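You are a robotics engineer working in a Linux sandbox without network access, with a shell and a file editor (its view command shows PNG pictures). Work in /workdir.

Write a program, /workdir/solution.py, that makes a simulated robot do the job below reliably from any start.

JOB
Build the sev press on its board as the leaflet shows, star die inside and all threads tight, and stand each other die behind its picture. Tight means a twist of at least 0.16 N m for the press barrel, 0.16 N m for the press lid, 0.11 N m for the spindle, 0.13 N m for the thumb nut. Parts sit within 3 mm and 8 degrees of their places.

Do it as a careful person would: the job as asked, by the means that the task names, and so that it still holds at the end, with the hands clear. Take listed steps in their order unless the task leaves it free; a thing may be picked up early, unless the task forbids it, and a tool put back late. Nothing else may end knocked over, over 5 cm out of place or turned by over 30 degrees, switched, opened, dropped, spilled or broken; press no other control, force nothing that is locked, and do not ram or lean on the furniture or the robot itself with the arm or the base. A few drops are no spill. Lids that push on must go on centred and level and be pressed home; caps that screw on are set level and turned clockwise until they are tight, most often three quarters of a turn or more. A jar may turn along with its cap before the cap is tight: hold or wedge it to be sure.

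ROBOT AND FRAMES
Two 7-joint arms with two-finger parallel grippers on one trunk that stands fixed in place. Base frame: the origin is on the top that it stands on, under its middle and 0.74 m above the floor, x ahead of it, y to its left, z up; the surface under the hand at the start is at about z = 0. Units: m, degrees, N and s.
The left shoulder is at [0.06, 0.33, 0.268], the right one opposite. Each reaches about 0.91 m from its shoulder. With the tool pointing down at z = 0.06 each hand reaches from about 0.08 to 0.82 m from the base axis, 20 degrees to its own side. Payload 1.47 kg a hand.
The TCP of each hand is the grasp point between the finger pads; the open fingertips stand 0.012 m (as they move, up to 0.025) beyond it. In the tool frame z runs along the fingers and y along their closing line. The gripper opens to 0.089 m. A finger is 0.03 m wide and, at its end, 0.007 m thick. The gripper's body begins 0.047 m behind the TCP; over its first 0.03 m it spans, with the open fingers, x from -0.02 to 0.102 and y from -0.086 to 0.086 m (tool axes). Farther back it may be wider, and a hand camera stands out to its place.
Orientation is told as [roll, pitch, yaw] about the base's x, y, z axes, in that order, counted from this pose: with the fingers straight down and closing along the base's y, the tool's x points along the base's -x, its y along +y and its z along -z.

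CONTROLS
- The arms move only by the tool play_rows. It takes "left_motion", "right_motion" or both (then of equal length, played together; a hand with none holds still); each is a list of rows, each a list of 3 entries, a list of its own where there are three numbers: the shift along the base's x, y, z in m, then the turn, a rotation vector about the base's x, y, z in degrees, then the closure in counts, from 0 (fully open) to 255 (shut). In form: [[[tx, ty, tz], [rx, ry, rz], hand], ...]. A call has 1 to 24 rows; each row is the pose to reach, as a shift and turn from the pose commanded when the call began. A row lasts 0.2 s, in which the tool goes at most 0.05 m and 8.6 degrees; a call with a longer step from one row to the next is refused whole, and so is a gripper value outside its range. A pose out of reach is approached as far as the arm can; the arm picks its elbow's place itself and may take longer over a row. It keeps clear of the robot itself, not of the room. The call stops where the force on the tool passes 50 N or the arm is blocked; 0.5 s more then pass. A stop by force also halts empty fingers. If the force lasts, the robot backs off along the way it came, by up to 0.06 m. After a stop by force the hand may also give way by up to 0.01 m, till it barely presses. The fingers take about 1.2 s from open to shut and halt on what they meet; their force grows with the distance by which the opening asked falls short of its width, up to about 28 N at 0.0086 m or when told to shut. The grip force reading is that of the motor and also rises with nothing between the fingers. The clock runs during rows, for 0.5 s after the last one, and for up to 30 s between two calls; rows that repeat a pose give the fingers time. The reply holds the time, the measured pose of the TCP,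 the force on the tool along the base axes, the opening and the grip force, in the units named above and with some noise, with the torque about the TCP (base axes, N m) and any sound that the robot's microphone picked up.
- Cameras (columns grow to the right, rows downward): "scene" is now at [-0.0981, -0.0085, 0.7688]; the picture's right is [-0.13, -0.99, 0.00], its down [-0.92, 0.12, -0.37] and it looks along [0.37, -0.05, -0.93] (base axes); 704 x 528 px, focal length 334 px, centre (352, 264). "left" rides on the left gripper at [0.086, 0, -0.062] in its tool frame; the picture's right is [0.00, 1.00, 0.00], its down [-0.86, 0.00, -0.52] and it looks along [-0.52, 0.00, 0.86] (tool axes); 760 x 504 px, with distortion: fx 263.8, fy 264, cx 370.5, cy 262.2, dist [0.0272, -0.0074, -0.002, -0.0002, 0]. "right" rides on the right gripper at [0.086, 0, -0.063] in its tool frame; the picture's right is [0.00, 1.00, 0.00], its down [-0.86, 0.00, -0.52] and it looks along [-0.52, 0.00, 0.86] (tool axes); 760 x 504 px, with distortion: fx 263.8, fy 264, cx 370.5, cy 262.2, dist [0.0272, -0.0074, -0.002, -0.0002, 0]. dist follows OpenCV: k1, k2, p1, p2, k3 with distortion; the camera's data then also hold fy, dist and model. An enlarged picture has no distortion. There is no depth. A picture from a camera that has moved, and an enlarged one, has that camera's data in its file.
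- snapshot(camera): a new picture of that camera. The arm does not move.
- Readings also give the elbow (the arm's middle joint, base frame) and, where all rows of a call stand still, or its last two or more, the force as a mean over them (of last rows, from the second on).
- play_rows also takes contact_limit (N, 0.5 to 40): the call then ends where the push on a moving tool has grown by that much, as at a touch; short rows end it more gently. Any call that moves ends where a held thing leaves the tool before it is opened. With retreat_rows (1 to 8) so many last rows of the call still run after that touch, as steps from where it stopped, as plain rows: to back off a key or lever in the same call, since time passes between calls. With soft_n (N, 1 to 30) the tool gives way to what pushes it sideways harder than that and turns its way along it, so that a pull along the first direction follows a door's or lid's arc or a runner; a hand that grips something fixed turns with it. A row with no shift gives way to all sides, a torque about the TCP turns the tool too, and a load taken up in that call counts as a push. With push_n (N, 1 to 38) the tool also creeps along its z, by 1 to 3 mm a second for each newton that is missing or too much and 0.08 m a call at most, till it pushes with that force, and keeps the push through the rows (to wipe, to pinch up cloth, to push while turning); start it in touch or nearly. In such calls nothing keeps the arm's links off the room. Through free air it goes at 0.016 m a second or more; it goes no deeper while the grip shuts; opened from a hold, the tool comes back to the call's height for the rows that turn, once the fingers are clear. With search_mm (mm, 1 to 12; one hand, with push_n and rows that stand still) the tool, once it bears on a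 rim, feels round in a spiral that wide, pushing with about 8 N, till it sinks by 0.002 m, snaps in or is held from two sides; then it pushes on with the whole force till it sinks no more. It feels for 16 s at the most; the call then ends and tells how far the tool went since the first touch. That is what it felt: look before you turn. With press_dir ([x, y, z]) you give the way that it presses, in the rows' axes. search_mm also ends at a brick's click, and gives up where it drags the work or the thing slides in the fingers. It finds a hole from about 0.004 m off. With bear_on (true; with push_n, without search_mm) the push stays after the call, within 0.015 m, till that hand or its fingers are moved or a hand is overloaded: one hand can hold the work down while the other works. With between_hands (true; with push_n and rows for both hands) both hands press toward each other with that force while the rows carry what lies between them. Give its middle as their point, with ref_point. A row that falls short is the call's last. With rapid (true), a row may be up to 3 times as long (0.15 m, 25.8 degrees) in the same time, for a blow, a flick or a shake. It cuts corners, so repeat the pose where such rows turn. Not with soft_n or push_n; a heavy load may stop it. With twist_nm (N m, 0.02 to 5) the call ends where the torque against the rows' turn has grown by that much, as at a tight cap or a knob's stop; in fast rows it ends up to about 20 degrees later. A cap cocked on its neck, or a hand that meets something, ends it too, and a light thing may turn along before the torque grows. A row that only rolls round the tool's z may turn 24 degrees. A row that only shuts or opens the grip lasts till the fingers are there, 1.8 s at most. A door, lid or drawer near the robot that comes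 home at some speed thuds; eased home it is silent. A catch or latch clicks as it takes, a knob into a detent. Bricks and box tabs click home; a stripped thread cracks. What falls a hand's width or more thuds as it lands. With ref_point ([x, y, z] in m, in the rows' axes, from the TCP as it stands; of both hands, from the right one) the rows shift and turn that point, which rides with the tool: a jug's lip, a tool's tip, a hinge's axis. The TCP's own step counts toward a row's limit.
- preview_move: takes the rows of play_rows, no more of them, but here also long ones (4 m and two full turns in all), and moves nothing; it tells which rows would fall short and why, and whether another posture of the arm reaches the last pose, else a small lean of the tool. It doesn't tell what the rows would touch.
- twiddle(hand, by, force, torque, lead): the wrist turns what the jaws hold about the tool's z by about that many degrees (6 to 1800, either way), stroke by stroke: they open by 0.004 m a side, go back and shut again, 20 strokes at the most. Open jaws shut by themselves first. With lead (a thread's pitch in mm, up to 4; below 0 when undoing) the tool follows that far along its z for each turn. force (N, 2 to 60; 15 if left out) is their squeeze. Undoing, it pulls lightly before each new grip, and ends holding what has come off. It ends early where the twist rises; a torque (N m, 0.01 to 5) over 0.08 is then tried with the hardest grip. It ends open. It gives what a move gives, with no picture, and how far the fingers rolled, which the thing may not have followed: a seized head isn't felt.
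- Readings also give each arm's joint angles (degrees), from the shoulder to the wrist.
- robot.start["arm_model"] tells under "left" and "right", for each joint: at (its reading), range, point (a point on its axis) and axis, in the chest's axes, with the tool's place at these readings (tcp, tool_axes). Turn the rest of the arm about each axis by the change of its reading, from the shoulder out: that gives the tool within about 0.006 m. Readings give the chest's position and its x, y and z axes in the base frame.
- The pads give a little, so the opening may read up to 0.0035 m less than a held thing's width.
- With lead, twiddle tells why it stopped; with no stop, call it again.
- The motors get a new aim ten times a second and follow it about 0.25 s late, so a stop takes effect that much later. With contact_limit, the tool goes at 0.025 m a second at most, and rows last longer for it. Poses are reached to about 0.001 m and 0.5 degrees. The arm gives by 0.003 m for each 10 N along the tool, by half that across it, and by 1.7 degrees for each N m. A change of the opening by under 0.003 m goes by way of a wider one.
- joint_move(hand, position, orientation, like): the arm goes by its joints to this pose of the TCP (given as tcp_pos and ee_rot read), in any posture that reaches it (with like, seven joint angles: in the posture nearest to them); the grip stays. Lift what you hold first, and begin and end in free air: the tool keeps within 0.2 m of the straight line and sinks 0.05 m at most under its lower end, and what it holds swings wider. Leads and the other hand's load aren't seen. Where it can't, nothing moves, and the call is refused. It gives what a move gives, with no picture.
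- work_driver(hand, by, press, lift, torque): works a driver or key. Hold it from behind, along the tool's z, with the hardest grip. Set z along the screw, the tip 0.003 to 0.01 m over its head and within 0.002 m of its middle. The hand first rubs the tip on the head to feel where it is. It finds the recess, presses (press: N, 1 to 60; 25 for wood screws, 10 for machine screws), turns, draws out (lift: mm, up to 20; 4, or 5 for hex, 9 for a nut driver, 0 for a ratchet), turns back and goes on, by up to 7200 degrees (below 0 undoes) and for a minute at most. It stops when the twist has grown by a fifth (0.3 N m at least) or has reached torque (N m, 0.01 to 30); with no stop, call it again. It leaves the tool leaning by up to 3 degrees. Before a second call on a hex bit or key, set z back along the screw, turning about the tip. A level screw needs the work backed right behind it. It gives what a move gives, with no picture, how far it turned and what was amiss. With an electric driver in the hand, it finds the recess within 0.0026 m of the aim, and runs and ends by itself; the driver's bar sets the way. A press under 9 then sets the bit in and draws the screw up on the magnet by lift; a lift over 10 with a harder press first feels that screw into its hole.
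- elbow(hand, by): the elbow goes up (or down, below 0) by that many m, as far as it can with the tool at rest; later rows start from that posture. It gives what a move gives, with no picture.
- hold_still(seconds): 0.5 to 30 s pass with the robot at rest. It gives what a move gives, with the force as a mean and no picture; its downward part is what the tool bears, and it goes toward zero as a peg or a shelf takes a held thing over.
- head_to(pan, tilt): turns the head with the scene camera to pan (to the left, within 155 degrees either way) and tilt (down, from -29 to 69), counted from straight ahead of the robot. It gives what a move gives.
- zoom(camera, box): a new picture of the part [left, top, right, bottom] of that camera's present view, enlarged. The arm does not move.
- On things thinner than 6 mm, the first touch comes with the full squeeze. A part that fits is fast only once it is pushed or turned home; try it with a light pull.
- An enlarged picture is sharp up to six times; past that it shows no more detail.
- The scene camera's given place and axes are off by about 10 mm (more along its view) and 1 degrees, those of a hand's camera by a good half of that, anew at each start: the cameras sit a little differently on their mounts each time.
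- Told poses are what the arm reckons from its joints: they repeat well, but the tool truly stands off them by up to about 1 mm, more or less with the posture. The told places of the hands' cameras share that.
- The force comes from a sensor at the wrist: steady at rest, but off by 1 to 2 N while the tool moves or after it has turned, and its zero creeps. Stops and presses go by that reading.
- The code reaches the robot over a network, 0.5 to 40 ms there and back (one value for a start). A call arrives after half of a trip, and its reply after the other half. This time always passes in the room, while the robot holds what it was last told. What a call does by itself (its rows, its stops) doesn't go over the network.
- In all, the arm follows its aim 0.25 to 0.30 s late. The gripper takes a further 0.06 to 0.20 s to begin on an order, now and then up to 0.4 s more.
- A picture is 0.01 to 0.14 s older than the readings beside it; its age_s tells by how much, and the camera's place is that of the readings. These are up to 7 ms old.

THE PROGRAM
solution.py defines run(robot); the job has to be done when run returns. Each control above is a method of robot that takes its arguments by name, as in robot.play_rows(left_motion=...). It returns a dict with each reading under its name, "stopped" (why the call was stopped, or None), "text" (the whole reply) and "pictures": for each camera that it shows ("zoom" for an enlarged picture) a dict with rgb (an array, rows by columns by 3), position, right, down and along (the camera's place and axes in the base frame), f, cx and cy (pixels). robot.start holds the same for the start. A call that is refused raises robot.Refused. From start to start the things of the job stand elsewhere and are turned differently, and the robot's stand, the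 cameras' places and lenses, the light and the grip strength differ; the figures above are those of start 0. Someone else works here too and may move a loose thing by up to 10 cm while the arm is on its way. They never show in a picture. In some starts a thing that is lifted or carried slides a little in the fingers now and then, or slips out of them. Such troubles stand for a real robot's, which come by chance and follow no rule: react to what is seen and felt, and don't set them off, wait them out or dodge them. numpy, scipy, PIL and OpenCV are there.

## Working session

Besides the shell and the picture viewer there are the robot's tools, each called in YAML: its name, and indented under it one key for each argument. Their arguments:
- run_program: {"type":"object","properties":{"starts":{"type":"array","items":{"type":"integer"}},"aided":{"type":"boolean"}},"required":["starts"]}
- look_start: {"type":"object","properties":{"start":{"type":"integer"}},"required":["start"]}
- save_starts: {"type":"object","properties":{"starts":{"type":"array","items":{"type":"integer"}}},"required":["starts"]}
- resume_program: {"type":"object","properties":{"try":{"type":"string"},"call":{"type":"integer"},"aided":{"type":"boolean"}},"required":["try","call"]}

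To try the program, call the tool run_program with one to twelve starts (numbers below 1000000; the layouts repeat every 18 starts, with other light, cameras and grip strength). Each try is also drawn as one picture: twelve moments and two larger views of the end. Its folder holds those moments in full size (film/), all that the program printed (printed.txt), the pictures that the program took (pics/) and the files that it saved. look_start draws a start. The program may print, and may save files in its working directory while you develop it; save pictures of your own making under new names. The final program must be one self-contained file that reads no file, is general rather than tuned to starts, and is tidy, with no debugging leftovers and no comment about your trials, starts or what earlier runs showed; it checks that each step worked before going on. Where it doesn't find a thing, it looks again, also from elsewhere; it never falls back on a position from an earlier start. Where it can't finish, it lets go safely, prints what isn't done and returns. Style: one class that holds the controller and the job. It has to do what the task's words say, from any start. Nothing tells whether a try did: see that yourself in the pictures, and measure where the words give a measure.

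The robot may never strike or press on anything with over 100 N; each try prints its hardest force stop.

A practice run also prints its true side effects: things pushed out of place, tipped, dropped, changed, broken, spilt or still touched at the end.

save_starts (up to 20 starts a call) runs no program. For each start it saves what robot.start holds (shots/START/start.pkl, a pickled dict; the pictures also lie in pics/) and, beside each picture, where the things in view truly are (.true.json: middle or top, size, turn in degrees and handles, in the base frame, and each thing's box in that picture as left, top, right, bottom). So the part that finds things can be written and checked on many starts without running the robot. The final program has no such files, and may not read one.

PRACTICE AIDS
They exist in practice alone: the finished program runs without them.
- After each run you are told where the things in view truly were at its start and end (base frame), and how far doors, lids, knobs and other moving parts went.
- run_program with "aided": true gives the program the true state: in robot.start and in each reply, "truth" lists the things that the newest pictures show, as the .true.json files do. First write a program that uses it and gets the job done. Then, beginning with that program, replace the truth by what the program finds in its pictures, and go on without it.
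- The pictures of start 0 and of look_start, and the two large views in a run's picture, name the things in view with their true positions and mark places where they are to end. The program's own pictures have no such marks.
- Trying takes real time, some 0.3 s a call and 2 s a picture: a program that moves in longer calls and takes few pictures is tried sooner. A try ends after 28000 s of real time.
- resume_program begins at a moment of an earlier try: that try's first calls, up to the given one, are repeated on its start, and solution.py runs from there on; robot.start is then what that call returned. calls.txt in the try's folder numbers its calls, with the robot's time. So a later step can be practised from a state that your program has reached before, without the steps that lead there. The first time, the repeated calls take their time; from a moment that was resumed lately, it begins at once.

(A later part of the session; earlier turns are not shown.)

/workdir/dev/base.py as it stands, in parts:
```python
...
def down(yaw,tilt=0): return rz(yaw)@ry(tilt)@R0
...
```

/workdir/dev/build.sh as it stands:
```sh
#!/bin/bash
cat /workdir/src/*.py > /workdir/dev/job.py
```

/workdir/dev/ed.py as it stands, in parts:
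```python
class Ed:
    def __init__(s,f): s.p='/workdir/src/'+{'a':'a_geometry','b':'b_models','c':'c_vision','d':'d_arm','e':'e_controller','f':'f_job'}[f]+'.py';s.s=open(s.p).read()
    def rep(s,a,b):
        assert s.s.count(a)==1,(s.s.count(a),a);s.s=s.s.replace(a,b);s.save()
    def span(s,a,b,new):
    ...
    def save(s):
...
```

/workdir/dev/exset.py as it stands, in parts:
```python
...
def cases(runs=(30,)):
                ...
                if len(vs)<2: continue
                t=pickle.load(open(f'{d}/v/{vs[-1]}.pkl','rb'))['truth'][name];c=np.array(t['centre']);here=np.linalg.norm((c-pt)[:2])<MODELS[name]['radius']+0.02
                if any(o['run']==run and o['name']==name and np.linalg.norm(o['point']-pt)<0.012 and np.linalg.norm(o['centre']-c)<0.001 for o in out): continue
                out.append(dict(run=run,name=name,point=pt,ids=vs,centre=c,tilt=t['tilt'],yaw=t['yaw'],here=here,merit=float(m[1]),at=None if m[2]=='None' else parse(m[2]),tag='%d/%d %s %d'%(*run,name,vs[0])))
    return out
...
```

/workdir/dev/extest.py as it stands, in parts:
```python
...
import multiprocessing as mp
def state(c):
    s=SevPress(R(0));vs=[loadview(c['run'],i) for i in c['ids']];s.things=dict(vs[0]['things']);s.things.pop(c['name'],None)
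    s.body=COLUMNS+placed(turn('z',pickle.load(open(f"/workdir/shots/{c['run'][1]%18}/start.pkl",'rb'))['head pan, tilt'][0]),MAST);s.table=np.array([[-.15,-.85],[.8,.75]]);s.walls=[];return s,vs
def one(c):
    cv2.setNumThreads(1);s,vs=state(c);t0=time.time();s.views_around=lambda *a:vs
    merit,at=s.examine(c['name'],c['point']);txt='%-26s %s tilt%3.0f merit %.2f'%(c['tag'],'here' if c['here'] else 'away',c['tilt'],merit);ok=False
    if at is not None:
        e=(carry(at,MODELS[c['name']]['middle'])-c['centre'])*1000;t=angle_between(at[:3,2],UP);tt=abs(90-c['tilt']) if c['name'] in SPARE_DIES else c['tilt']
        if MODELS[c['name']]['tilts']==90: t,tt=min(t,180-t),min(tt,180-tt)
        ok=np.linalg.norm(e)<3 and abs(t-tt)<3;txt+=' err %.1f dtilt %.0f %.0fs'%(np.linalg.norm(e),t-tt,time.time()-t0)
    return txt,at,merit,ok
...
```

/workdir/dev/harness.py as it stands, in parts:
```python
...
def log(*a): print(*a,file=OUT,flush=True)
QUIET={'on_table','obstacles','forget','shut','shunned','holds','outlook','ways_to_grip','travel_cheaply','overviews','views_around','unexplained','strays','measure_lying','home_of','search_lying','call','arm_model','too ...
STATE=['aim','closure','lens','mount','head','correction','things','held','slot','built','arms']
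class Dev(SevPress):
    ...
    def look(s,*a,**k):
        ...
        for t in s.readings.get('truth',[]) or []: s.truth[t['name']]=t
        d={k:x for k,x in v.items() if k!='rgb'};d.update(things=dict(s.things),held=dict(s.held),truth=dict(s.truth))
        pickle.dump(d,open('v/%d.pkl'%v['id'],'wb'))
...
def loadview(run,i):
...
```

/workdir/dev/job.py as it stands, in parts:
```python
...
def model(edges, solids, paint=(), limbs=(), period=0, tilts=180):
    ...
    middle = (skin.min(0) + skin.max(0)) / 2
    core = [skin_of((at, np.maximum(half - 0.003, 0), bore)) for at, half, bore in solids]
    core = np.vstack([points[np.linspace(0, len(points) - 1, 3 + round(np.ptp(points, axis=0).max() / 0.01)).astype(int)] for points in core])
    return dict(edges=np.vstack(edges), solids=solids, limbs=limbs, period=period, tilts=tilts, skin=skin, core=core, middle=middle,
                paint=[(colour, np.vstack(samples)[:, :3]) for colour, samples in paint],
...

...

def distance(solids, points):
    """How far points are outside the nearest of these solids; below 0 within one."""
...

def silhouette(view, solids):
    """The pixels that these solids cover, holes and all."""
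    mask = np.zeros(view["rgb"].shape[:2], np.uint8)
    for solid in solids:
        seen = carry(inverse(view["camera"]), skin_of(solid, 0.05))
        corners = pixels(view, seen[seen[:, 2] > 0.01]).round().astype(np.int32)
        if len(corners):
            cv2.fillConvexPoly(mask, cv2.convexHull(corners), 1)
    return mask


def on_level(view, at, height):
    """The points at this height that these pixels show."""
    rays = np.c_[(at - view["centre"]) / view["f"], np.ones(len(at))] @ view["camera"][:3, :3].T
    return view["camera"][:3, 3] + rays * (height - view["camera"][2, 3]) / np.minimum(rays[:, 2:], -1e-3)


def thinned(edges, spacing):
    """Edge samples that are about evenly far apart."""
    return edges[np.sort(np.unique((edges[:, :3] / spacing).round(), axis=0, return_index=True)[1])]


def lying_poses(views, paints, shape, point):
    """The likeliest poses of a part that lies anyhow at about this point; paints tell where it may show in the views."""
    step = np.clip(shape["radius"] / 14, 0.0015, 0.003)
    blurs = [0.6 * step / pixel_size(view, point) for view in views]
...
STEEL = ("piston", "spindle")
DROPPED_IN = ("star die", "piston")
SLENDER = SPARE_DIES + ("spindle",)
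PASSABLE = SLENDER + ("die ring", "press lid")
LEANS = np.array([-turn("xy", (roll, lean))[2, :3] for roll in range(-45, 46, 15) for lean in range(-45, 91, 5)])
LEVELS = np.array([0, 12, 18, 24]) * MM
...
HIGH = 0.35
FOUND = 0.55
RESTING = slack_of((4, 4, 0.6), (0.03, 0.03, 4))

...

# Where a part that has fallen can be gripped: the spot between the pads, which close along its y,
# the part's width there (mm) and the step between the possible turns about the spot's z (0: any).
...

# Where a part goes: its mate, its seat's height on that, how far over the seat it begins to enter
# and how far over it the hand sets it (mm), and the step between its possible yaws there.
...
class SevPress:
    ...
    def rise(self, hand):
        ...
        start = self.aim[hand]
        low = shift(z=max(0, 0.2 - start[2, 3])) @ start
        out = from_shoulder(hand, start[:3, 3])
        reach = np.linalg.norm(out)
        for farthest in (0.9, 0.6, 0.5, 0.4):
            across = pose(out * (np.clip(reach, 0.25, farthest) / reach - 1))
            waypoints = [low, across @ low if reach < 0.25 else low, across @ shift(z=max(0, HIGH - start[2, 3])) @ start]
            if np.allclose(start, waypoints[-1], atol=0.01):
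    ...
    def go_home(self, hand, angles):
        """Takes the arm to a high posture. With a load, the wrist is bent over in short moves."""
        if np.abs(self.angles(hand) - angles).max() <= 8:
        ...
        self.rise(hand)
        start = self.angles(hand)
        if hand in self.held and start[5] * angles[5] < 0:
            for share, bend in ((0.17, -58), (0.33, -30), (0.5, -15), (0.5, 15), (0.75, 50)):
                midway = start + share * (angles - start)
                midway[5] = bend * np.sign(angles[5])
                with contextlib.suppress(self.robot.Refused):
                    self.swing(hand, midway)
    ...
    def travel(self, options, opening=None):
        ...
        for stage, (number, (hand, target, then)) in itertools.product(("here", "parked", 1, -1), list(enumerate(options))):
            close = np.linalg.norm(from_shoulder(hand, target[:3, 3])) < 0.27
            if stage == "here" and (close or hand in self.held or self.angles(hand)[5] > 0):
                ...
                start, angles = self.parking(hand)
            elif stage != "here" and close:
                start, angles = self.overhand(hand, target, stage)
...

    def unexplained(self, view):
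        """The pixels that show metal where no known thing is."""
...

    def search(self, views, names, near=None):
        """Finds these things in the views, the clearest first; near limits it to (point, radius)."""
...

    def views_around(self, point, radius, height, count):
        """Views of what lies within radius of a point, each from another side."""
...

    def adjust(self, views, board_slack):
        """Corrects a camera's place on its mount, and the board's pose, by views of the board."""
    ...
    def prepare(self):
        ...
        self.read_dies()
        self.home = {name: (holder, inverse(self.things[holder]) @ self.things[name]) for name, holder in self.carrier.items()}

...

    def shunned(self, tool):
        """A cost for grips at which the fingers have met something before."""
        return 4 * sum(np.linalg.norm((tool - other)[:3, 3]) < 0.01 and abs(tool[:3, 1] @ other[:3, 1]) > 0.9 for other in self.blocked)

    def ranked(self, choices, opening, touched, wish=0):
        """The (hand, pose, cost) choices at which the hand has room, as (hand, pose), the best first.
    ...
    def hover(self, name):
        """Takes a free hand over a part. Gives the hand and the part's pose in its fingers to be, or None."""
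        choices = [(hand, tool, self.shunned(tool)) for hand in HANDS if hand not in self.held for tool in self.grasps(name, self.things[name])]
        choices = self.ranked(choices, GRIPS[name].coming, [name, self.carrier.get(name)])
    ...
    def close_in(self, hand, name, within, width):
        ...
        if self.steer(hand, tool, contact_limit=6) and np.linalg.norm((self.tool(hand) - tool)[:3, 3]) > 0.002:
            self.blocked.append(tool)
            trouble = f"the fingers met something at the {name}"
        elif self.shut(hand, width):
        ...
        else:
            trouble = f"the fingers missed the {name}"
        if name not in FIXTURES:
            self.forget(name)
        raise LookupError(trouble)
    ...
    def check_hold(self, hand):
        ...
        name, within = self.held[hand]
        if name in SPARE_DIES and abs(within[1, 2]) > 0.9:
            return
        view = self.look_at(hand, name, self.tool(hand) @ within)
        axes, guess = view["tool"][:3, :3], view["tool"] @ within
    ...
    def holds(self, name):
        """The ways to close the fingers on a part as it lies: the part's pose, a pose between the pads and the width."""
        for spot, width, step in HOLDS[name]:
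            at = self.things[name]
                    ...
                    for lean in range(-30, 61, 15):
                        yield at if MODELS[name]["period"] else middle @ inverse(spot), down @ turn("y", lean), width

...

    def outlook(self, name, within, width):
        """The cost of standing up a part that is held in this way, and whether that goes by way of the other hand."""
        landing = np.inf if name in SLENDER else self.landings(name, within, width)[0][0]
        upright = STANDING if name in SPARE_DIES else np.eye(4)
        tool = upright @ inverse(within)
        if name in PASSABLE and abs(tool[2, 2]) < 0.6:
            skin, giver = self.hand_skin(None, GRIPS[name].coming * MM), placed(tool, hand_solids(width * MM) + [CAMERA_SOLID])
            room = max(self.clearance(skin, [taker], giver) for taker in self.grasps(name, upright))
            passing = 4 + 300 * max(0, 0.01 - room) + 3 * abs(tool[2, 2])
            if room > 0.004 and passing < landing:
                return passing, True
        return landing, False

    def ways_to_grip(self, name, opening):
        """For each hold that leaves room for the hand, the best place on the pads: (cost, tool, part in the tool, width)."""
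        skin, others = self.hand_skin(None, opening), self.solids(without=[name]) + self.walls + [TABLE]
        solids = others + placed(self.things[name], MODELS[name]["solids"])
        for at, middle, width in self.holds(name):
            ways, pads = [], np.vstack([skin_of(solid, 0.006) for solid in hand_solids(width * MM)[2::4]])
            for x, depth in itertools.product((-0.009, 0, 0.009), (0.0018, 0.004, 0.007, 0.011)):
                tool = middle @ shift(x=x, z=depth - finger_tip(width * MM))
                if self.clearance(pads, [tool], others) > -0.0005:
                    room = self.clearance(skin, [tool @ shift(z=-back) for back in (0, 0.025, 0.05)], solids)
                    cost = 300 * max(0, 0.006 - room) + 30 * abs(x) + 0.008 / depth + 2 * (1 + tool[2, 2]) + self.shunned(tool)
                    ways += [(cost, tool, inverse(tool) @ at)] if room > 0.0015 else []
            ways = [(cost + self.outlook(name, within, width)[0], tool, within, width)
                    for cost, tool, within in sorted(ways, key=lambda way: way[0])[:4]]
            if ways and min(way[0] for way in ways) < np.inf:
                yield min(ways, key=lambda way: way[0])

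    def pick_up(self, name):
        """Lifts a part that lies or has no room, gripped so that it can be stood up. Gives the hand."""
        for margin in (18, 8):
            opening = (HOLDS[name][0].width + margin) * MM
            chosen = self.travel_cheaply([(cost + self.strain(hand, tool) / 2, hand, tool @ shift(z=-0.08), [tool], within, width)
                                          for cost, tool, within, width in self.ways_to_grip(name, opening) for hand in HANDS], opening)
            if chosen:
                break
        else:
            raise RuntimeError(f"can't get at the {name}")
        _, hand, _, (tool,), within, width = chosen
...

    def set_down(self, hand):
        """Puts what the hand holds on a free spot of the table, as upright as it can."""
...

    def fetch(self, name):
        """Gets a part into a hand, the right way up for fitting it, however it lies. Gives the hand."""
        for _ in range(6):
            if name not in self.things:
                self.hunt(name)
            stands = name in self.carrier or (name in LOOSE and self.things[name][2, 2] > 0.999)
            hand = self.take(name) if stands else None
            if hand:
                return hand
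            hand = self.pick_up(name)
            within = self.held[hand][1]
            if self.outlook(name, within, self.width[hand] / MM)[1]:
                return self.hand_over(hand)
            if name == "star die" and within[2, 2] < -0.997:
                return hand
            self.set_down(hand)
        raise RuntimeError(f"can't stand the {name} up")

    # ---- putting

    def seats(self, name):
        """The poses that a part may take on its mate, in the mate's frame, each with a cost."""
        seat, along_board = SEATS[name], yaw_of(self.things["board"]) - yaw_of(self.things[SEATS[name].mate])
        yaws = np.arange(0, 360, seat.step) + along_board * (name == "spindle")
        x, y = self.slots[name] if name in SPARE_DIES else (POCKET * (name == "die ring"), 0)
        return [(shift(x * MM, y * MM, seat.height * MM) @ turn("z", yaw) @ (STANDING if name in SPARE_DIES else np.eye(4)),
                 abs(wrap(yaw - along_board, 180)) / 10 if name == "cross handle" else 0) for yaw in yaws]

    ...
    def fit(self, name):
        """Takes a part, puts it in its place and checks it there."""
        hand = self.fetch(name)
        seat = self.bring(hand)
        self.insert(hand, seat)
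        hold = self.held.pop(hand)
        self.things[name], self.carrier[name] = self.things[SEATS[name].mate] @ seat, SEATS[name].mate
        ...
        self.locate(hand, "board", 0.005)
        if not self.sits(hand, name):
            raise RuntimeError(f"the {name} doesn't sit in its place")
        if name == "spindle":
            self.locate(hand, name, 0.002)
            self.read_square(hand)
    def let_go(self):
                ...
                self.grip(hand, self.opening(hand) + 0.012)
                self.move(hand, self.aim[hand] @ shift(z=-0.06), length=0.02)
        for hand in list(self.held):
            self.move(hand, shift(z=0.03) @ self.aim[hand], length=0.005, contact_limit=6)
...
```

```bash
cd /workdir/dev; cp -r ../src /tmp/src_031; python3 - <<'E'
from ed import Ed
e=Ed('b')
e.span('''    core = [skin_of((at, np.maximum''','''    return dict(edges=''','''    core = np.vstack([core_of(solid) for solid in solids])
''')
e.rep('''def distance(solids, points):''','''def core_of(solid):
    """Points spread through a solid's inside."""
    at, half, bore = solid
    count = 2 + round(np.sqrt(np.prod(np.sort(half)[1:])) / 0.0012)
    u, v, w = ((0.5 + np.arange(count)[:, None] * [0.8192, 0.6710, 0.5497]) % 1).T
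    inner = np.maximum(half - 0.001, 0)
    if bore is None:
        return carry(at, (2 * np.c_[u, v, w] - 1) * inner)
    radius = np.sqrt(bore ** 2 + u * (inner[0] ** 2 - bore ** 2))
    return carry(at, np.c_[radius * np.cos(2 * np.pi * v), radius * np.sin(2 * np.pi * v), (2 * w - 1) * inner[2]])


def convex_pieces(solid):
    """The corners of convex pieces that make up a solid."""
    at, half, bore = solid
    if not bore:
        return [skin_of(solid, 0.05)]
    rim = around(1, 16)
    return [carry(at, np.array([(r * x, r * y, z) for x, y in pair for r in (bore, half[0]) for z in (-half[2], half[2])]))
            for pair in zip(rim, rim[1:] + rim[:1])]


def rod(a, b, radius):
    """A cylinder between two points."""
    axes = Rotation.align_vectors([b - a], [UP])[0].as_matrix()
    return pose((a + b) / 2, axes), np.array([radius, radius, np.linalg.norm(b - a) / 2 + radius]), 0.0


def distance(solids, points):''')
e=Ed('c')
e.span('def silhouette(view, solids):','def on_level(','''def silhouette(view, solids):
    """The pixels that these solids cover."""
    mask = np.zeros(view["rgb"].shape[:2], np.uint8)
    for piece in itertools.chain(*map(convex_pieces, solids)):
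        seen = carry(inverse(view["camera"]), piece)
        corners = pixels(view, seen[seen[:, 2] > 0.01]).round().astype(np.int32)
        if len(corners):
            cv2.fillConvexPoly(mask, cv2.convexHull(corners), 1)
    return mask


def coarser(view, point, size):
    """A copy of a view whose pixels are of this size at a point."""
    scale = min(1, pixel_size(view, point) / size)
    rgb, paint = (cv2.resize(view[key], None, fx=scale, fy=scale, interpolation=cv2.INTER_AREA) for key in ("rgb", "paint"))
    return dict(rgb=rgb, paint=paint, f=view["f"] * scale, centre=(view["centre"] + 0.5) * scale - 0.5,
                camera=view["camera"], others=view["others"])


def paint_at(view, points):
    at = project(view, points)
    return np.where(inside(view, at, 0), sample(view["paint"], at), 0.5)


''')
e.s=e.s[:e.s.index('def lying_poses(')]+'''def metal_centre(views, shape, point, radius):
    """The middle of the largest lump of strange metal that the views agree on within radius of a point, or None."""
    grid = square_grid(radius, 0.004) + point * [1, 1, 0]
    grid = grid[:, None] + np.arange(max(0.001, point[2] - radius), point[2] + radius, 0.004)[:, None] * UP
    votes = np.prod([paint_at(view, grid) for view in views], axis=0)
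    lump, votes = grid[votes > 0.45], votes[votes > 0.45]
    if len(lump) < 8:
        return None
    lump, votes = (values[::1 + len(values) // 600] for values in (lump, votes))
    gaps = np.linalg.norm(lump[:, None] - lump, axis=2) / shape["radius"]
    return np.average(lump, axis=0, weights=votes * (gaps[(np.exp(-gaps ** 2) @ votes).argmax()] < 1.4))


def lying_poses(views, shape, centre):
    """The likeliest poses, no two alike, of a part that lies anyhow at about this centre."""
    step, reach = np.clip(shape["radius"] / 14, 0.0015, 0.003), 0.4 * shape["radius"] + 0.006
    fields = [edge_field(view, 0.6 * step / pixel_size(view, centre)) for view in views]
    grid, found = square_grid(reach, step) + centre * [1, 1, 0], []
    for axes in attitudes(shape):
        centred = axes @ pose(-shape["middle"])
        heights = np.arange(max(-carry(centred, shape["skin"])[:, 2].min(), centre[2] - reach), centre[2] + reach, 2.5 * step)
        if not len(heights):
            continue
        spots = (grid + heights[:, None, None] * UP).reshape(-1, 3)
        covered = np.mean([paint_at(view, carry(centred, shape["core"]) + spots[:, None]).mean(1) for view in views], axis=0)
        chosen = np.argsort(-covered)[:300]
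        at, scores = pose(spots[chosen[0]]) @ centred, 0.5 * covered[chosen]
        for view, field in zip(views, fields) if covered.max() > 0.25 else ():
            edges = thinned(outline(shape, at, view["camera"][:3, 3]), 1.5 * step)
            edges = edges[in_sight(view, edges[:, :3], placed(at, shape["solids"]), [], 12)]
            if len(edges) > 15:
                scores += edge_score(view, edges, spots[chosen] - spots[chosen[0]], field) / len(views)
        found.append((scores.max(), pose(spots[chosen[scores.argmax()]]) @ centred))
    best = []
    for _, at in sorted(found, key=lambda item: -item[0]):
        if len(best) < 24 and sum(at[:3, 2] @ other[:3, 2] > 0.87 for other in best) < 4:
            best.append(at)
    return best


def fit_lying(views, shape, guess, rounds):
    """Fits a part freely in several views, in rounds of shrinking reaches."""
    at = guess
    for reaches in rounds:
        sights = [(view, visible_edges(view, shape, at, view["others"])) for view in views]
        sights = [(view, thinned(edges, min(shape["radius"] / 12, 0.003))) for view, edges in sights if len(edges) > 15]
        if sights:
            at, _ = fit_edges(sights, at, guess, slack_of((8, 8, 8), (15, 15, 15)), reaches)
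    return at


def lying_merit(view, shape, at, strictness):
    """How well a pose explains a view: by its edges, by how much of it shows as metal and by how little metal is left over."""
    edges, core = visible_edges(view, shape, at, view["others"]), carry(at, shape["core"])
    core = core[in_sight(view, core, [], view["others"])]
    if len(edges) < 15 or not len(core):
        return 0.0
    middle = carry(at, shape["middle"])
    near = (view["paint"] > 0.75) & (silhouette(view, [rod(middle, middle + MM * UP, 1.2 * shape["radius"])]) > 0)
    some = 0.2 * (shape["radius"] / pixel_size(view, middle)) ** 2
    explained = (silhouette(view, placed(at, shape["solids"]))[near].sum() + some) / (near.sum() + some)
    lines = edge_score(view, moved(at, thinned(edges, min(shape["radius"] / 12, 0.003))), np.zeros((1, 3)), edge_field(view, 1))[0]
    return lines * np.sqrt(explained) * np.mean(paint_at(view, core[None]) > 0.25) ** strictness
''';e.save()
e=Ed('e')
e.rep('''DROPPED_IN = ("star die", "piston")
SLENDER = SPARE_DIES + ("spindle",)
PASSABLE = SLENDER + ("die ring", "press lid")
''','''WOODEN = ("board", "die holder", "parts holder")
DIES = SPARE_DIES + ("star die",)
DROPPED_IN = ("star die", "piston")
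SLENDER = SPARE_DIES + ("spindle",)
PASSABLE = SLENDER + ("die ring", "press lid", "cross handle")
''')
e.span('''    def unexplained(self, view):''','''    def search(self, views, names''','''    def painted(self, view, name, size):
        """Marks in a view where a fallen part may show: 1 for metal like its own where no known
        thing is, 0.5 where a known thing may be the cause or may hide it, else 0."""
        tones, brush = colours(view), np.ones((1 + 2 * round(0.0025 / size),) * 2, np.uint8)
        joints = [arm_chain(self.arms[hand], self.angles(hand))[1] for hand in HANDS]
        arms = [rod(arm[k], arm[k + 1], 0.075) for arm in joints for k in (1, 3)]
        pictures = placed(self.things["board"], [tube(19, (23, 25), x=x, y=y) for x, y in PICTURES])
        leaflet = placed(self.things["leaflet"], [box((-225, 225), (-110, 100), (0, 6))])
        board, known, hidden = (cv2.dilate(silhouette(view, solids), brush) for solids in (
            placed(self.things["board"], MODELS["board"]["solids"]), self.solids(without=[name, *WOODEN]) + pictures + leaflet, view["hands"] + arms))
        if name in STEEL:
            metal = np.maximum(tones["white"], tones["grey"] * (1 - board))
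        else:
            metal = np.max([tones["white"], tones["brass"], tones["red"] * (1 - board) * (name == "cross handle")], axis=0)
        metal = cv2.morphologyEx(cv2.morphologyEx((metal > 0.6).astype(np.uint8), cv2.MORPH_OPEN, np.ones((3, 3))), cv2.MORPH_CLOSE, brush)
        view["paint"] = np.where(hidden, 0.5, metal * (1 - 0.5 * known)).astype(np.float32)
        view["others"] = self.occluders(view, name)
        return view

    def strays(self, view, name):
        """The places where a view shows something unexplained that might be this part."""
        size = pixel_size(view, on_level(view, np.array([view["rgb"].shape[1::-1]]) / 2, 0)[0])
        metal, found = (self.painted(view, name, size)["paint"] > 0.75).astype(np.uint8), []
        for contour in cv2.findContours(metal, cv2.RETR_EXTERNAL, cv2.CHAIN_APPROX_NONE)[0]:
            point = on_level(view, contour[:, 0], 0.015).mean(0)
            area = cv2.contourArea(contour) * (pixel_size(view, point) / MODELS[name]["radius"]) ** 2
            if 0.04 < area < 8 and self.on_table(point) and distance(self.body, point) > 0:
                found.append(point)
        return found

''')
e.span('''    def views_around(self''','''    def adjust(self, views''','''    def views_around(self, point, radius):
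        """Takes a hand to three sides of a point, and gives a view of what lies within radius of it from each."""
        sides, last = [], None
        for _ in range(3):
            options = [(self.strain(hand, tool) / 2 + 15 * (back + extra) + 2 * (hand != last) + 4 * (apart < 75), hand, tool, [])
                       for hand in HANDS for back in (0, 0.08, 0.16) for extra in (0, 0.1) for yaw in range(0, 360, 30)
                       for tool in [pointing_down(point + (0.07 + radius + extra) * UP, yaw) @ shift(x=back)]
                       for apart in [min((abs(wrap(yaw - side)) for side in sides), default=180)]
                       if apart > 40 and np.linalg.norm(from_shoulder(hand, tool[:3, 3])) > CLOSE]
            chosen = self.travel_cheaply(options, 0.08)
            if chosen:
                last = chosen[1]
                sides.append(tool_yaw(chosen[2]))
                yield self.look(last, point, radius)

    def haunts(self, name):
        """The places into which a part may fall as if it had been put there, each as (carrier, pose)."""
        haunts = [] if name in THREADS else [(SEATS[name].mate, seat) for seat, _ in self.seats(name)[:2]]
        return [(carrier, self.things[carrier] @ at) for carrier, at in haunts + self.home.get(name, [])]

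    def examine(self, name, point, radius):
        """Looks for a fallen part within radius of a point. Gives the merit and the pose of its best
        match, and the middle of the strange metal there."""
        shape = MODELS[name]
        views = [self.painted(view, name, pixel_size(view, point)) for view in self.views_around(point, radius)]
        if len(views) < 2:
            return 0, None, None
        rough = [coarser(view, point, shape["radius"] / 55) for view in views]
        centre = metal_centre(rough, shape, point, radius)
        guesses = [at for _, at in self.haunts(name) if np.linalg.norm(at[:3, 3] - point) < radius]
        guesses += [] if centre is None else [fit_lying(rough, shape, at, ((7, 5, 4), (4, 3, 2))) for at in lying_poses(rough, shape, centre)]

        def merit(at):
            sunk = distance(self.solids(without=[name]) + [TABLE], carry(at, shape["core"])).min() < -0.003
            return 0 if sunk else np.mean([lying_merit(view, shape, at, 0.5 if name in STEEL else 2) for view in rough])

        fits = [fit_lying(views, shape, at, ((5, 4, 3, 2), (2, 1.6, 1.6))) for at in sorted(guesses, key=merit)[-4:]]
        return *max([(merit(at), at) for at in fits], key=lambda match: match[0], default=(0, None)), centre

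    def hunt(self, name):
        """Finds a part that has fallen, wherever and however it lies."""
        shape, near = MODELS[name], self.last_seen[name] * [1, 1, 0]
        tight, column = shape["radius"] + 0.025, near + np.arange(0, 0.22, 0.01)[:, None] * UP
        top = column[distance(self.solids(without=["leaflet"]), column) < 0.04, 2].max(initial=0.03)
        haunts = [(carry(at, shape["middle"]), tight) for _, at in self.haunts(name)]
        places = [place for place in haunts if np.linalg.norm((place[0] - near)[:2]) < 0.04] + [(near + top / 2 * UP, 0.08 + top / 3)]
        tried, best = [], (0, None)
        for number, views in enumerate(itertools.chain([[]], self.overviews())):
            points = sorted((point for view in views for point in self.strays(view, name)), key=lambda point: np.linalg.norm(point - near))
            places += [(point, tight + 0.01) for point in points[:4]] + (haunts if number else [])
            while places and best[0] < SURE and len(tried) < 24:
                point, radius = places.pop(0)
                if all(np.linalg.norm(point - other) > 0.02 or radius < wide - 0.02 for other, wide in tried):
                    tried.append((point, radius))
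                    merit, at, centre = self.examine(name, point, radius)
                    best = max(best, (merit, at), key=lambda match: match[0])
                    places[:0] = [] if centre is None else [(centre, tight)]
            if best[0] > (LIKELY if number else SURE):
                return self.settle(name, best[1])
        raise RuntimeError(f"can't find the {name}")

    def settle(self, name, at):
        """Notes how a fallen part lies; exactly so, where it lies level or has fallen into its holder or its seat."""
        shape = MODELS[name]
        if shape["tilts"] == 90 and at[2, 2] < 0:
            at = at @ pose(shape["middle"]) @ turn("x", 180) @ pose(-shape["middle"])
        if abs(at[2, 2]) > 0.995:
            at = pose(carry(at, shape["middle"])) @ turn("z", yaw_of(at)) @ turn("x", 180 * (at[2, 2] < 0)) @ pose(-shape["middle"])
            gap = min(LEVELS - carry(at, shape["skin"])[:, 2].min(), key=abs)
            at = shift(z=gap * (abs(gap) < 0.003)) @ at
        self.things[name] = at
        for carrier, haunt in sorted(self.haunts(name), key=lambda haunt: abs(haunt[1][:3, 0] @ at[:3, 0])):
            if np.linalg.norm((at - haunt)[:3, 3]) < 0.004 and abs(at[:3, 2] @ haunt[:3, 2]) > 0.99:
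                self.things[name], self.carrier[name] = haunt, carrier

''')
e.rep('''FOUND = 0.55
''','''CLOSE = 0.27
FOUND = 0.55
SURE = 0.45
LIKELY = 0.25
''')
e.rep('''target[:3, 3])) < 0.27''','''target[:3, 3])) < CLOSE''')
e.span('''# Where a part that has fallen can be gripped''','''# Where a part goes''','''# Where a part that has fallen can be gripped: the spot between the pads, which close along its y, the part's width
# there, how far the fingertips stop short of it (mm) and the step between the possible turns about its z (0: any).
Hold = collections.namedtuple("Hold", "spot width short step")
ON_EDGE = turn("x", 90)
HOLDS = {
    "die ring": [Hold(shift(z=0.01), 59, 0, 60)], "press lid": [Hold(shift(z=0.008), 60, 0, 0)],
    "press barrel": [Hold(shift(z=z), 52, 0, 0) for z in (0.03, 0.065)],
    "piston": [Hold(shift(z=z), 14, 0, 0) for z in (0.035, 0.055)],
    "spindle": [Hold(shift(z=0.045), 9.6, 0, 0), Hold(shift(z=0.03), 9.6, 0, 0), Hold(shift(z=0.076), 21.2, 0, 0)],
    "thumb nut": [Hold(shift(z=0.008), 25, 0, 0), Hold(shift(z=0.0098) @ ON_EDGE, 19.6, 0, 180)],
    "cross handle": [Hold(shift(x=x, z=0.008) @ side, width, 0, 180)
                     for x in (-0.046, 0, 0.046) for side, width in ((np.eye(4), 22), (ON_EDGE, 14.8 if x else 7.7))],
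    **dict.fromkeys(DIES, [Hold(turn("z", 90), 50.8, 0, 0), Hold(ON_EDGE, 3, 14, 180)])}

''')
e.span('''        start = self.angles(hand)
        if hand in self.held and start[5]''','''            for share, bend''','''        start = self.angles(hand)
        if hand not in self.held:
            with contextlib.suppress(self.robot.Refused):
                return self.swing(hand, angles)
        if start[5] * angles[5] < 0:
''')
e.rep('''With a load, the wrist is bent over in short moves."""''','''With a load, or where that fails, the wrist is bent over in short moves."""''')
e.span('''        low = shift(z=max(0, 0.2 - start''','''            across = pose(out''','''        out = from_shoulder(hand, start[:3, 3])
        reach = np.linalg.norm(out)
        for height, farthest in itertools.product((0.2, 0.15, 0.13), (0.9, 0.6, 0.5, 0.4)):
            low = shift(z=max(0, height - start[2, 3])) @ start
''')
e.rep('''            elif stage != "here" and close:''','''            elif stage != "here" and close and from_shoulder(hand, target[:3, 3])[0] > -0.05:''')
e=Ed('f')
e.rep('''self.home = {name: (holder, inverse(self.things[holder]) @ self.things[name]) for''','''self.home = {name: [(holder, inverse(self.things[holder]) @ self.things[name])] for''')
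e.span('''    def shunned(self, tool):''','''    def ranked(''','''    def shunned(self, tool):
        """Whether the fingers have failed at such a grip before."""
        return any(np.linalg.norm((tool - other)[:3, 3]) < 0.006 and abs(tool[:3, 1] @ other[:3, 1]) > 0.95 for other in self.blocked)

''')
e.rep('''        choices = [(hand, tool, self.shunned(tool)) for hand''','''        choices = [(hand, tool, 4 * self.shunned(tool)) for hand''')
e.rep('''            self.blocked.append(tool)
            trouble = f"the fingers met''','''            trouble = f"the fingers met''')
e.rep('''            trouble = f"the fingers missed the {name}"
''','''            trouble = f"the fingers missed the {name}"
        self.blocked.append(tool)
''')
e.rep('''        if name in SPARE_DIES and abs(within[1, 2]) > 0.9:
            return
''','''        if name in DIES and abs(within[1, 2]) > 0.9:
            return
''')
e.rep('''a pose between the pads and the width."""
        for spot, width, step in HOLDS[name]:''','''the fingertips' pose and the width."""
        for spot, width, short, step in HOLDS[name]:''')
e.rep('''middle @ inverse(spot), down @ turn("y", lean), width''','''middle @ inverse(spot), down @ turn("y", lean) @ shift(z=-short * MM), width''')
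e.span('''    def outlook(self''','''    def set_down(''','''    def outlook(self, name, within, width):
        """The cost of fitting a part that is held in this way, and what comes first: "fit", "pass" to the other hand or "lay" down."""
        if (name in SPARE_DIES and abs(within[1, 2]) > 0.99) or (name == "star die" and within[2, 2] < -0.997):
            return 0, "fit"
        ways = [(self.landings(name, within, width)[0][0] + 1 + 10 * (name in SLENDER), "lay")]
        upright = STANDING if name in SPARE_DIES else np.eye(4)
        tool = upright @ inverse(within)
        if name in PASSABLE and abs(tool[2, 2]) < 0.6:
            skin, giver = self.hand_skin(None, GRIPS[name].coming * MM), placed(tool, hand_solids(width * MM) + [CAMERA_SOLID])
            room = max(self.clearance(skin, [taker], giver) for taker in self.grasps(name, upright))
            ways += [(4 + 300 * max(0, 0.01 - room) + 3 * abs(tool[2, 2]), "pass")] if room > 0.004 else []
        return min(ways)

    def ways_to_grip(self, name, margin):
        """For each hold that leaves room for the hand, the best place on the pads: (cost, tool, part in the tool, width)."""
        others = self.solids(without=[name]) + self.walls + [TABLE]
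        solids = others + placed(self.things[name], MODELS[name]["solids"])
        for at, middle, width in self.holds(name):
            ways, skin = [], self.hand_skin(None, (width + margin) * MM)
            pads = np.vstack([skin_of(solid, 0.006) for solid in hand_solids(width * MM)[2::4]])
            for x, depth in itertools.product((-0.009, 0, 0.009), (0.0008, 0.0018, 0.004, 0.007, 0.011)):
                tool = middle @ shift(x=x, z=depth - finger_tip(width * MM))
                if self.clearance(pads, [tool], others) > -0.0005 and not self.shunned(tool):
                    room = self.clearance(skin, [tool @ shift(z=-back) for back in (0, 0.025, 0.05)], solids)
                    cost = 300 * max(0, 0.006 - room) + 30 * abs(x) + min(0.008 / depth, 6) + 2 * (1 + tool[2, 2])
                    ways += [(cost, tool, inverse(tool) @ at)] if room > 0.0015 else []
            if ways:
                yield min(((cost + self.outlook(name, within, width)[0], tool, within, width)
                           for cost, tool, within in sorted(ways, key=lambda way: way[0])[:4]), key=lambda way: way[0])

    def pick_up(self, name):
        """Lifts a part that lies or has little room, gripped so that it can be stood up. Gives the hand, or None."""
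        options = [(cost + self.strain(hand, tool) / 2 + 16 / margin, hand, tool @ shift(z=-0.08), [tool], within, width, margin)
                   for margin in (18, 8) for cost, tool, within, width in self.ways_to_grip(name, margin) for hand in HANDS]
        chosen = self.travel_cheaply(options, (HOLDS[name][0].width + 18) * MM)
        if chosen is None:
            return None
        _, hand, _, (tool,), within, width, margin = chosen
        self.things[name] = tool @ within
        self.locate(hand, name, 0.003)
        self.grip(hand, (width + margin) * MM)
        self.close_in(hand, name, within, width)
        self.lift_off(hand, name, within)
        return hand

    def way_out(self, name):
        """The shift that takes a part from where it lies toward free room; for the star die on its ring, into that."""
        at, others = self.things[name], self.solids(without=[name]) + self.walls
        if name == "star die" and np.linalg.norm((self.things["die ring"] - at)[:2, 3]) < 0.02:
            return (self.things["die ring"] - at)[:3, 3] * [1, 1, 0]
        skin = carry(at, MODELS[name]["skin"])

        def room(way):
            rubbing = min(distance(others, skin + share * way + 0.002 * UP).min() for share in (0.15, 0.3, 0.5, 0.75, 1))
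            ending = (skin + way) * [1, 1, 0] + 0.008 * UP
            return np.minimum(distance(others, ending), 0.04).mean() + 10 * min(rubbing, 0) + self.on_table(ending, 0.03).mean()

        return max((length * turn("z", heading)[:3, 0] for heading in range(0, 360, 15) for length in (0.025, 0.05)), key=room)

    def drag(self, name):
        """Draws a part that the fingers can't close on a little way, with their shut tips pressed on it."""
        shape, at, way = MODELS[name], self.things[name], self.way_out(name)
        middle, top = carry(at, shape["middle"]), carry(at, shape["skin"])[:, 2].max()
        skin, options = self.hand_skin(None, 0), []
        for hand, yaw in itertools.product(HANDS, range(0, 360, 20)):
            tool = pointing_down(middle + finger_tip(0) * UP, yaw)
            room = self.clearance(skin, [pose(share * way + 0.003 * UP) @ tool for share in (0, 0.5, 1)], self.obstacles(hand, [name]))
            if room > 0.0015:
                options.append((self.strain(hand, tool) + 200 * max(0, 0.01 - room), hand, shift(z=top - middle[2] + 0.03) @ tool, [tool, pose(way) @ tool]))
        chosen = self.travel_cheaply(options, 0.001)
        if chosen is None:
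            raise RuntimeError(f"can't get at the {name}")
        _, hand, above, (tool, _) = chosen
        self.forget(name)
        self.move(hand, tool, length=0.003, contact_limit=3)
        self.move(hand, pose(way) @ self.aim[hand], length=0.002, rest=5, push_n=4, soft_n=12)
        self.move(hand, pose(way) @ above, length=0.01)

''')
e.span('''    def fetch(self, name):''','''    # ---- putting''','''    def fetch(self, name):
        """Gets a part into a hand, the right way up for fitting it, however it lies. Gives the hand,
        or None if the part has fallen into its seat."""
        for _ in range(7):
            if name not in self.things:
                self.hunt(name)
            if self.carrier.get(name) == SEATS[name].mate:
                return None
            stands = name in self.carrier or (name not in DIES and self.things[name][2, 2] > 0.999)
            hand = self.take(name) if stands else None
            if hand:
                return hand
            hand = self.pick_up(name)
            if hand is None:
                self.drag(name)
                continue
            within = self.held[hand][1]
            _, way = self.outlook(name, within, self.width[hand] / MM)
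            if way == "pass":
                return self.hand_over(hand)
            if way == "fit":
                self.held[hand] = name, within if name == "star die" else pose(within[:3, 3]) @ inverse(STANDING)
                return hand
            self.set_down(hand)
        raise RuntimeError(f"can't stand the {name} up")

''')
e.rep('''        hand = self.fetch(name)
        seat = self.bring(hand)''','''        hand = self.fetch(name)
        if hand is None:
            return
        seat = self.bring(hand)''')
e.rep('''        if not self.sits(hand, name):
            raise RuntimeError(f"the {name} doesn't sit in its place")
''','''        if not self.sits(hand, name):
            self.forget(name)
            raise (RuntimeError if name in THREADS else LookupError)(f"the {name} doesn't sit in its place")
''')
e.rep('''                self.move(hand, self.aim[hand] @ shift(z=-0.06), length=0.02)
        for hand in list''','''                with contextlib.suppress(LookupError):
                    self.move(hand, self.aim[hand] @ shift(z=-0.06), length=0.02)
        for hand in list''')
E
python3 -c "
import job
print({n:len(m['core']) for n,m in job.MODELS.items()})"
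```

```text
{'board': 215, 'leaflet': 843, 'die holder': 54, 'parts holder': 75, 'cross handle': 42, 'press barrel': 31, 'die ring': 54, 'press lid': 78, 'piston': 34, 'thumb nut': 21, 'spindle': 43, 'star die': 23, 'fine die': 23, 'coarse die': 23, 'ribbon die': 23, 'three hole die': 23}
```

```bash
cd /workdir/dev; python3 - <<'E'
s=open('harness.py').read()
s=s.replace("d.update(things=dict(s.things),","d.update(joints={h:s.angles(h) for h in HANDS},table=s.table,home=s.home,slots=s.slots,things=dict(s.things),")
s=s.replace("QUIET={'on_table',","QUIET={'on_table','painted','haunts','way_out','measure_table',")
open('harness.py','w').write(s)
s=open('exset.py').read()
s=s.replace("""m=re.match(r' *> examine ([a-z ]+) \\[(.*)\\]',l)
            if m: name,pt,first=m[1],np.array(m[2].split(),float),last+1""","""m=re.match(r' *> examine ([a-z ]+) \\[(.*)\\] ?(\\S*)',l)
            if m: name,pt,first,rad=m[1],np.array(m[2].split(),float),last+1,float(m[3] or MODELS[m[1]]['radius']+0.03)""")
s=s.replace("""m=re.match(r' *< examine \\[(\\S+) (.*)\\]',l)""","""m=re.match(r' *< examine \\[(\\S+) (None|\\(.*\\))',l)""")
s=s.replace("here=np.linalg.norm((c-pt)[:2])<MODELS[name]['radius']+0.02","here=np.linalg.norm((c-pt)[:2])<rad-0.01")
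s=s.replace("point=pt,","point=pt,radius=rad,")
open('exset.py','w').write(s)
s=open('extest.py').read()
a=s.index('def one(c)')
s=s[:s.index('def state(c)')]+'''def state(c):
    s=SevPress(R(0));vs=[loadview(c['run'],i) for i in c['ids']];v=vs[0];s.things=dict(v['things']);s.things.pop(c['name'],None)
    s.body=COLUMNS+placed(turn('z',pickle.load(open(f"/workdir/shots/{c['run'][1]%18}/start.pkl",'rb'))['head pan, tilt'][0]),MAST);s.table=v.get('table',np.array([[-.15,-.85],[.8,.75]]))
    s.home=v.get('home',{});s.slots=v.get('slots',dict(zip(SPARE_DIES,SLOTS)))
    def gen(*a):
        for v in vs:
            for h in HANDS: s.readings[h+'_joint angles']=v['joints'][h] if 'joints' in v else s.parking(h)[1]
            yield v
    s.views_around=gen;return s,vs
'''+s[a:].replace(";s.views_around=lambda *a:vs","").replace("merit,at=s.examine(c['name'],c['point'])","merit,at,ctr=s.examine(c['name'],c['point'],c['radius'])").replace("ok=False\n","ok=False\n    if ctr is not None: txt+=' hull %.0f'%(1000*np.linalg.norm(ctr-c['centre']))\n")
open('extest.py','w').write(s)
E
export OMP_NUM_THREADS=1 OPENBLAS_NUM_THREADS=1; time timeout 570 python3 extest.py "(30,32)" all nut piston spindle 32/
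```

```text
30/0 thumb nut 166         here tilt 87 merit 0.38 hull 1 err 1.7 dtilt -67 3s BAD
30/0 thumb nut 184         away tilt 87 merit 0.00 BAD
30/0 thumb nut 217         away tilt 87 merit 0.00 BAD
30/0 thumb nut 235         away tilt 87 merit 0.00 BAD
30/0 spindle 987           here tilt 49 merit 0.37 hull 15 err 2.8 dtilt 3 14s 
30/0 spindle 997           here tilt 49 merit 0.44 hull 14 err 2.3 dtilt 0 12s 
30/0 spindle 1047          here tilt 85 merit 0.46 hull 12 err 0.7 dtilt -1 8s 
30/0 spindle 1057          away tilt 85 merit 0.00 BAD
30/1 piston 271            here tilt  0 merit 0.11 hull 29 err 25.7 dtilt 93 3s BAD
30/1 piston 303            here tilt  0 merit 0.11 hull 30 err 24.6 dtilt 95 4s BAD
30/16 piston 226           here tilt103 merit 0.43 hull 6 err 0.8 dtilt 1 5s 
30/16 piston 243           away tilt103 merit 0.00 BAD
30/16 piston 261           away tilt103 merit 0.00 BAD
30/16 piston 319           away tilt103 merit 0.07 hull 351 err 356.0 dtilt 33 4s BAD
30/16 piston 358           here tilt103 merit 0.43 hull 6 err 1.1 dtilt 1 7s 
30/16 piston 400           here tilt  0 merit 0.10 hull 29 err 18.4 dtilt 97 3s BAD
30/16 piston 432           here tilt  0 merit 0.11 hull 29 err 24.2 dtilt 97 4s BAD
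30/2 spindle 258           here tilt 96 merit 0.35 hull 9 err 1.3 dtilt -1 8s 
30/2 spindle 268           away tilt 96 merit 0.09 hull 292 err 281.4 dtilt -8 8s BAD
30/2 spindle 279           here tilt 96 merit 0.38 hull 10 err 1.5 dtilt -1 8s 
30/2 spindle 298           away tilt 96 merit 0.00 BAD
30/2 spindle 310           away tilt 96 merit 0.00 BAD
30/5 spindle 241           away tilt 85 merit 0.00 BAD
30/5 spindle 251           away tilt 85 merit 0.00 BAD
30/5 spindle 263           away tilt 85 merit 0.00 BAD
30/5 spindle 280           away tilt 85 merit 0.00 BAD
30/9 thumb nut 149         away tilt  0 merit 0.00 BAD
30/9 thumb nut 161         here tilt  0 merit 0.86 hull 0 err 0.8 dtilt 0 3s 
30/9 thumb nut 194         here tilt  0 merit 0.85 hull 0 err 0.4 dtilt 0 2s 
30/9 spindle 330           here tilt 83 merit 0.34 hull 11 err 1.1 dtilt -1 13s 
30/9 spindle 342           here tilt 83 merit 0.42 hull 11 err 0.3 dtilt -1 10s 
30/9 spindle 359           away tilt 83 merit 0.06 hull 437 err 428.9 dtilt 11 6s BAD
30/9 spindle 371           away tilt 83 merit 0.00 BAD
30/9 spindle 390           away tilt 83 merit 0.00 BAD
30/9 spindle 402           away tilt 83 merit 0.10 hull 530 err 528.7 dtilt 85 12s BAD
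30/9 spindle 423           here tilt 83 merit 0.28 hull 6 err 1.1 dtilt -0 11s 
30/9 spindle 441           away tilt 83 merit 0.21 hull 42 err 30.7 dtilt -43 8s BAD
30/9 spindle 458           here tilt 83 merit 0.33 hull 13 err 0.9 dtilt -0 9s 
30/9 spindle 473           away tilt 83 merit 0.00 BAD
32/39 star die 234         here tilt  0 merit 0.91 hull 8 err 1.4 dtilt 0 4s 
32/39 star die 266         away tilt 33 merit 0.00 BAD
32/39 star die 277         away tilt 33 merit 0.00 BAD
32/39 star die 301         away tilt 33 merit 0.00 BAD
32/39 star die 316         away tilt 33 merit 0.00 BAD
good [0.28, 0.33, 0.34, 0.35, 0.37, 0.38, 0.42, 0.43, 0.43, 0.44, 0.46, 0.85] 14 of 19 wrong [0.1, 0.11, 0.11, 0.11, 0.21, 0.38]
real	1m27.176s
user	2m51.062s
sys	0m1.019s
```

```bash
cd /workdir/dev; export OMP_NUM_THREADS=1 OPENBLAS_NUM_THREADS=1; python3 - <<'E'
from ed import Ed
e=Ed('c')
e.span('''        centred = axes @ pose(-shape["middle"])
        heights''','''        spots = (grid''','''        centred = axes @ pose(-shape["core"].mean(0))
        lowest = max(-carry(centred, shape["skin"])[:, 2].min(), centre[2] - reach)
        heights = np.arange(lowest, max(lowest + step, centre[2] + reach), 2.5 * step)
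''')
E
python3 - <<'E'
from extest import *
c=[c for c in cases((30,)) if 'nut 166' in c['tag']][0];s,vs=state(c);n=c['name'];sh=MODELS[n];pt=c['point']
views=[s.painted(v,n,pixel_size(v,pt)) for v in s.views_around()];rough=[coarser(v,pt,sh['radius']/55) for v in views]
ctr=metal_centre(rough,sh,pt,c['radius']);gs=lying_poses(rough,sh,ctr)
m=lambda at:[round(float(lying_merit(v,sh,at,2)),2) for v in rough]
for g in gs[:12]:
    f=fit_lying(rough,sh,g,((7,5,4),(4,3,2)));print(round(angle_between(g[:3,2],UP)),m(g),'->',round(angle_between(f[:3,2],UP)),m(f))
T=max((pose(c['centre'])@turn('z',y)@turn('y',90)@pose(-sh['middle']) for y in range(0,360,5)),key=lambda a:sum(m(a)));print('true',ps(T),m(T));F=fit_lying(rough,sh,T,((7,5,4),(4,3,2)));print(ps(F),m(F))
ims=[crop(v,c['centre'],.022,[(n,F)]) for v in views]
for v in rough:
    w=dict(v);w['rgb']=np.dstack([v['paint']*255]*3);ims.append(crop(w,c['centre'],.022))
sheet(ims,cols=3,w=390)
E
```

```text
23 [0.35, 0.26, 0.36] -> 24 [0.3, 0.29, 0.37]
0 [0.36, 0.27, 0.38] -> 3 [0.39, 0.27, 0.4]
23 [0.3, 0.44, 0.26] -> 25 [0.31, 0.45, 0.25]
158 [0.39, 0.19, 0.31] -> 157 [0.44, 0.24, 0.36]
90 [0.37, 0.28, 0.19] -> 89 [0.39, 0.29, 0.21]
180 [0.28, 0.18, 0.37] -> 179 [0.28, 0.2, 0.38]
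23 [0.32, 0.2, 0.28] -> 20 [0.37, 0.23, 0.37]
23 [0.27, 0.35, 0.22] -> 23 [0.31, 0.36, 0.27]
23 [0.21, 0.35, 0.21] -> 22 [0.24, 0.37, 0.2]
23 [0.36, 0.26, 0.22] -> 21 [0.41, 0.31, 0.24]
112 [0.3, 0.12, 0.32] -> 112 [0.31, 0.13, 0.32]
158 [0.4, 0.13, 0.16] -> 161 [0.41, 0.15, 0.24]
true (233.1 58.8 12.0 y-85.0 t5.0,-85.0) [0.39, 0.32, 0.22]
(233.3 58.6 11.9 y130.5 t4.3,-85.7) [0.4, 0.31, 0.22]
```

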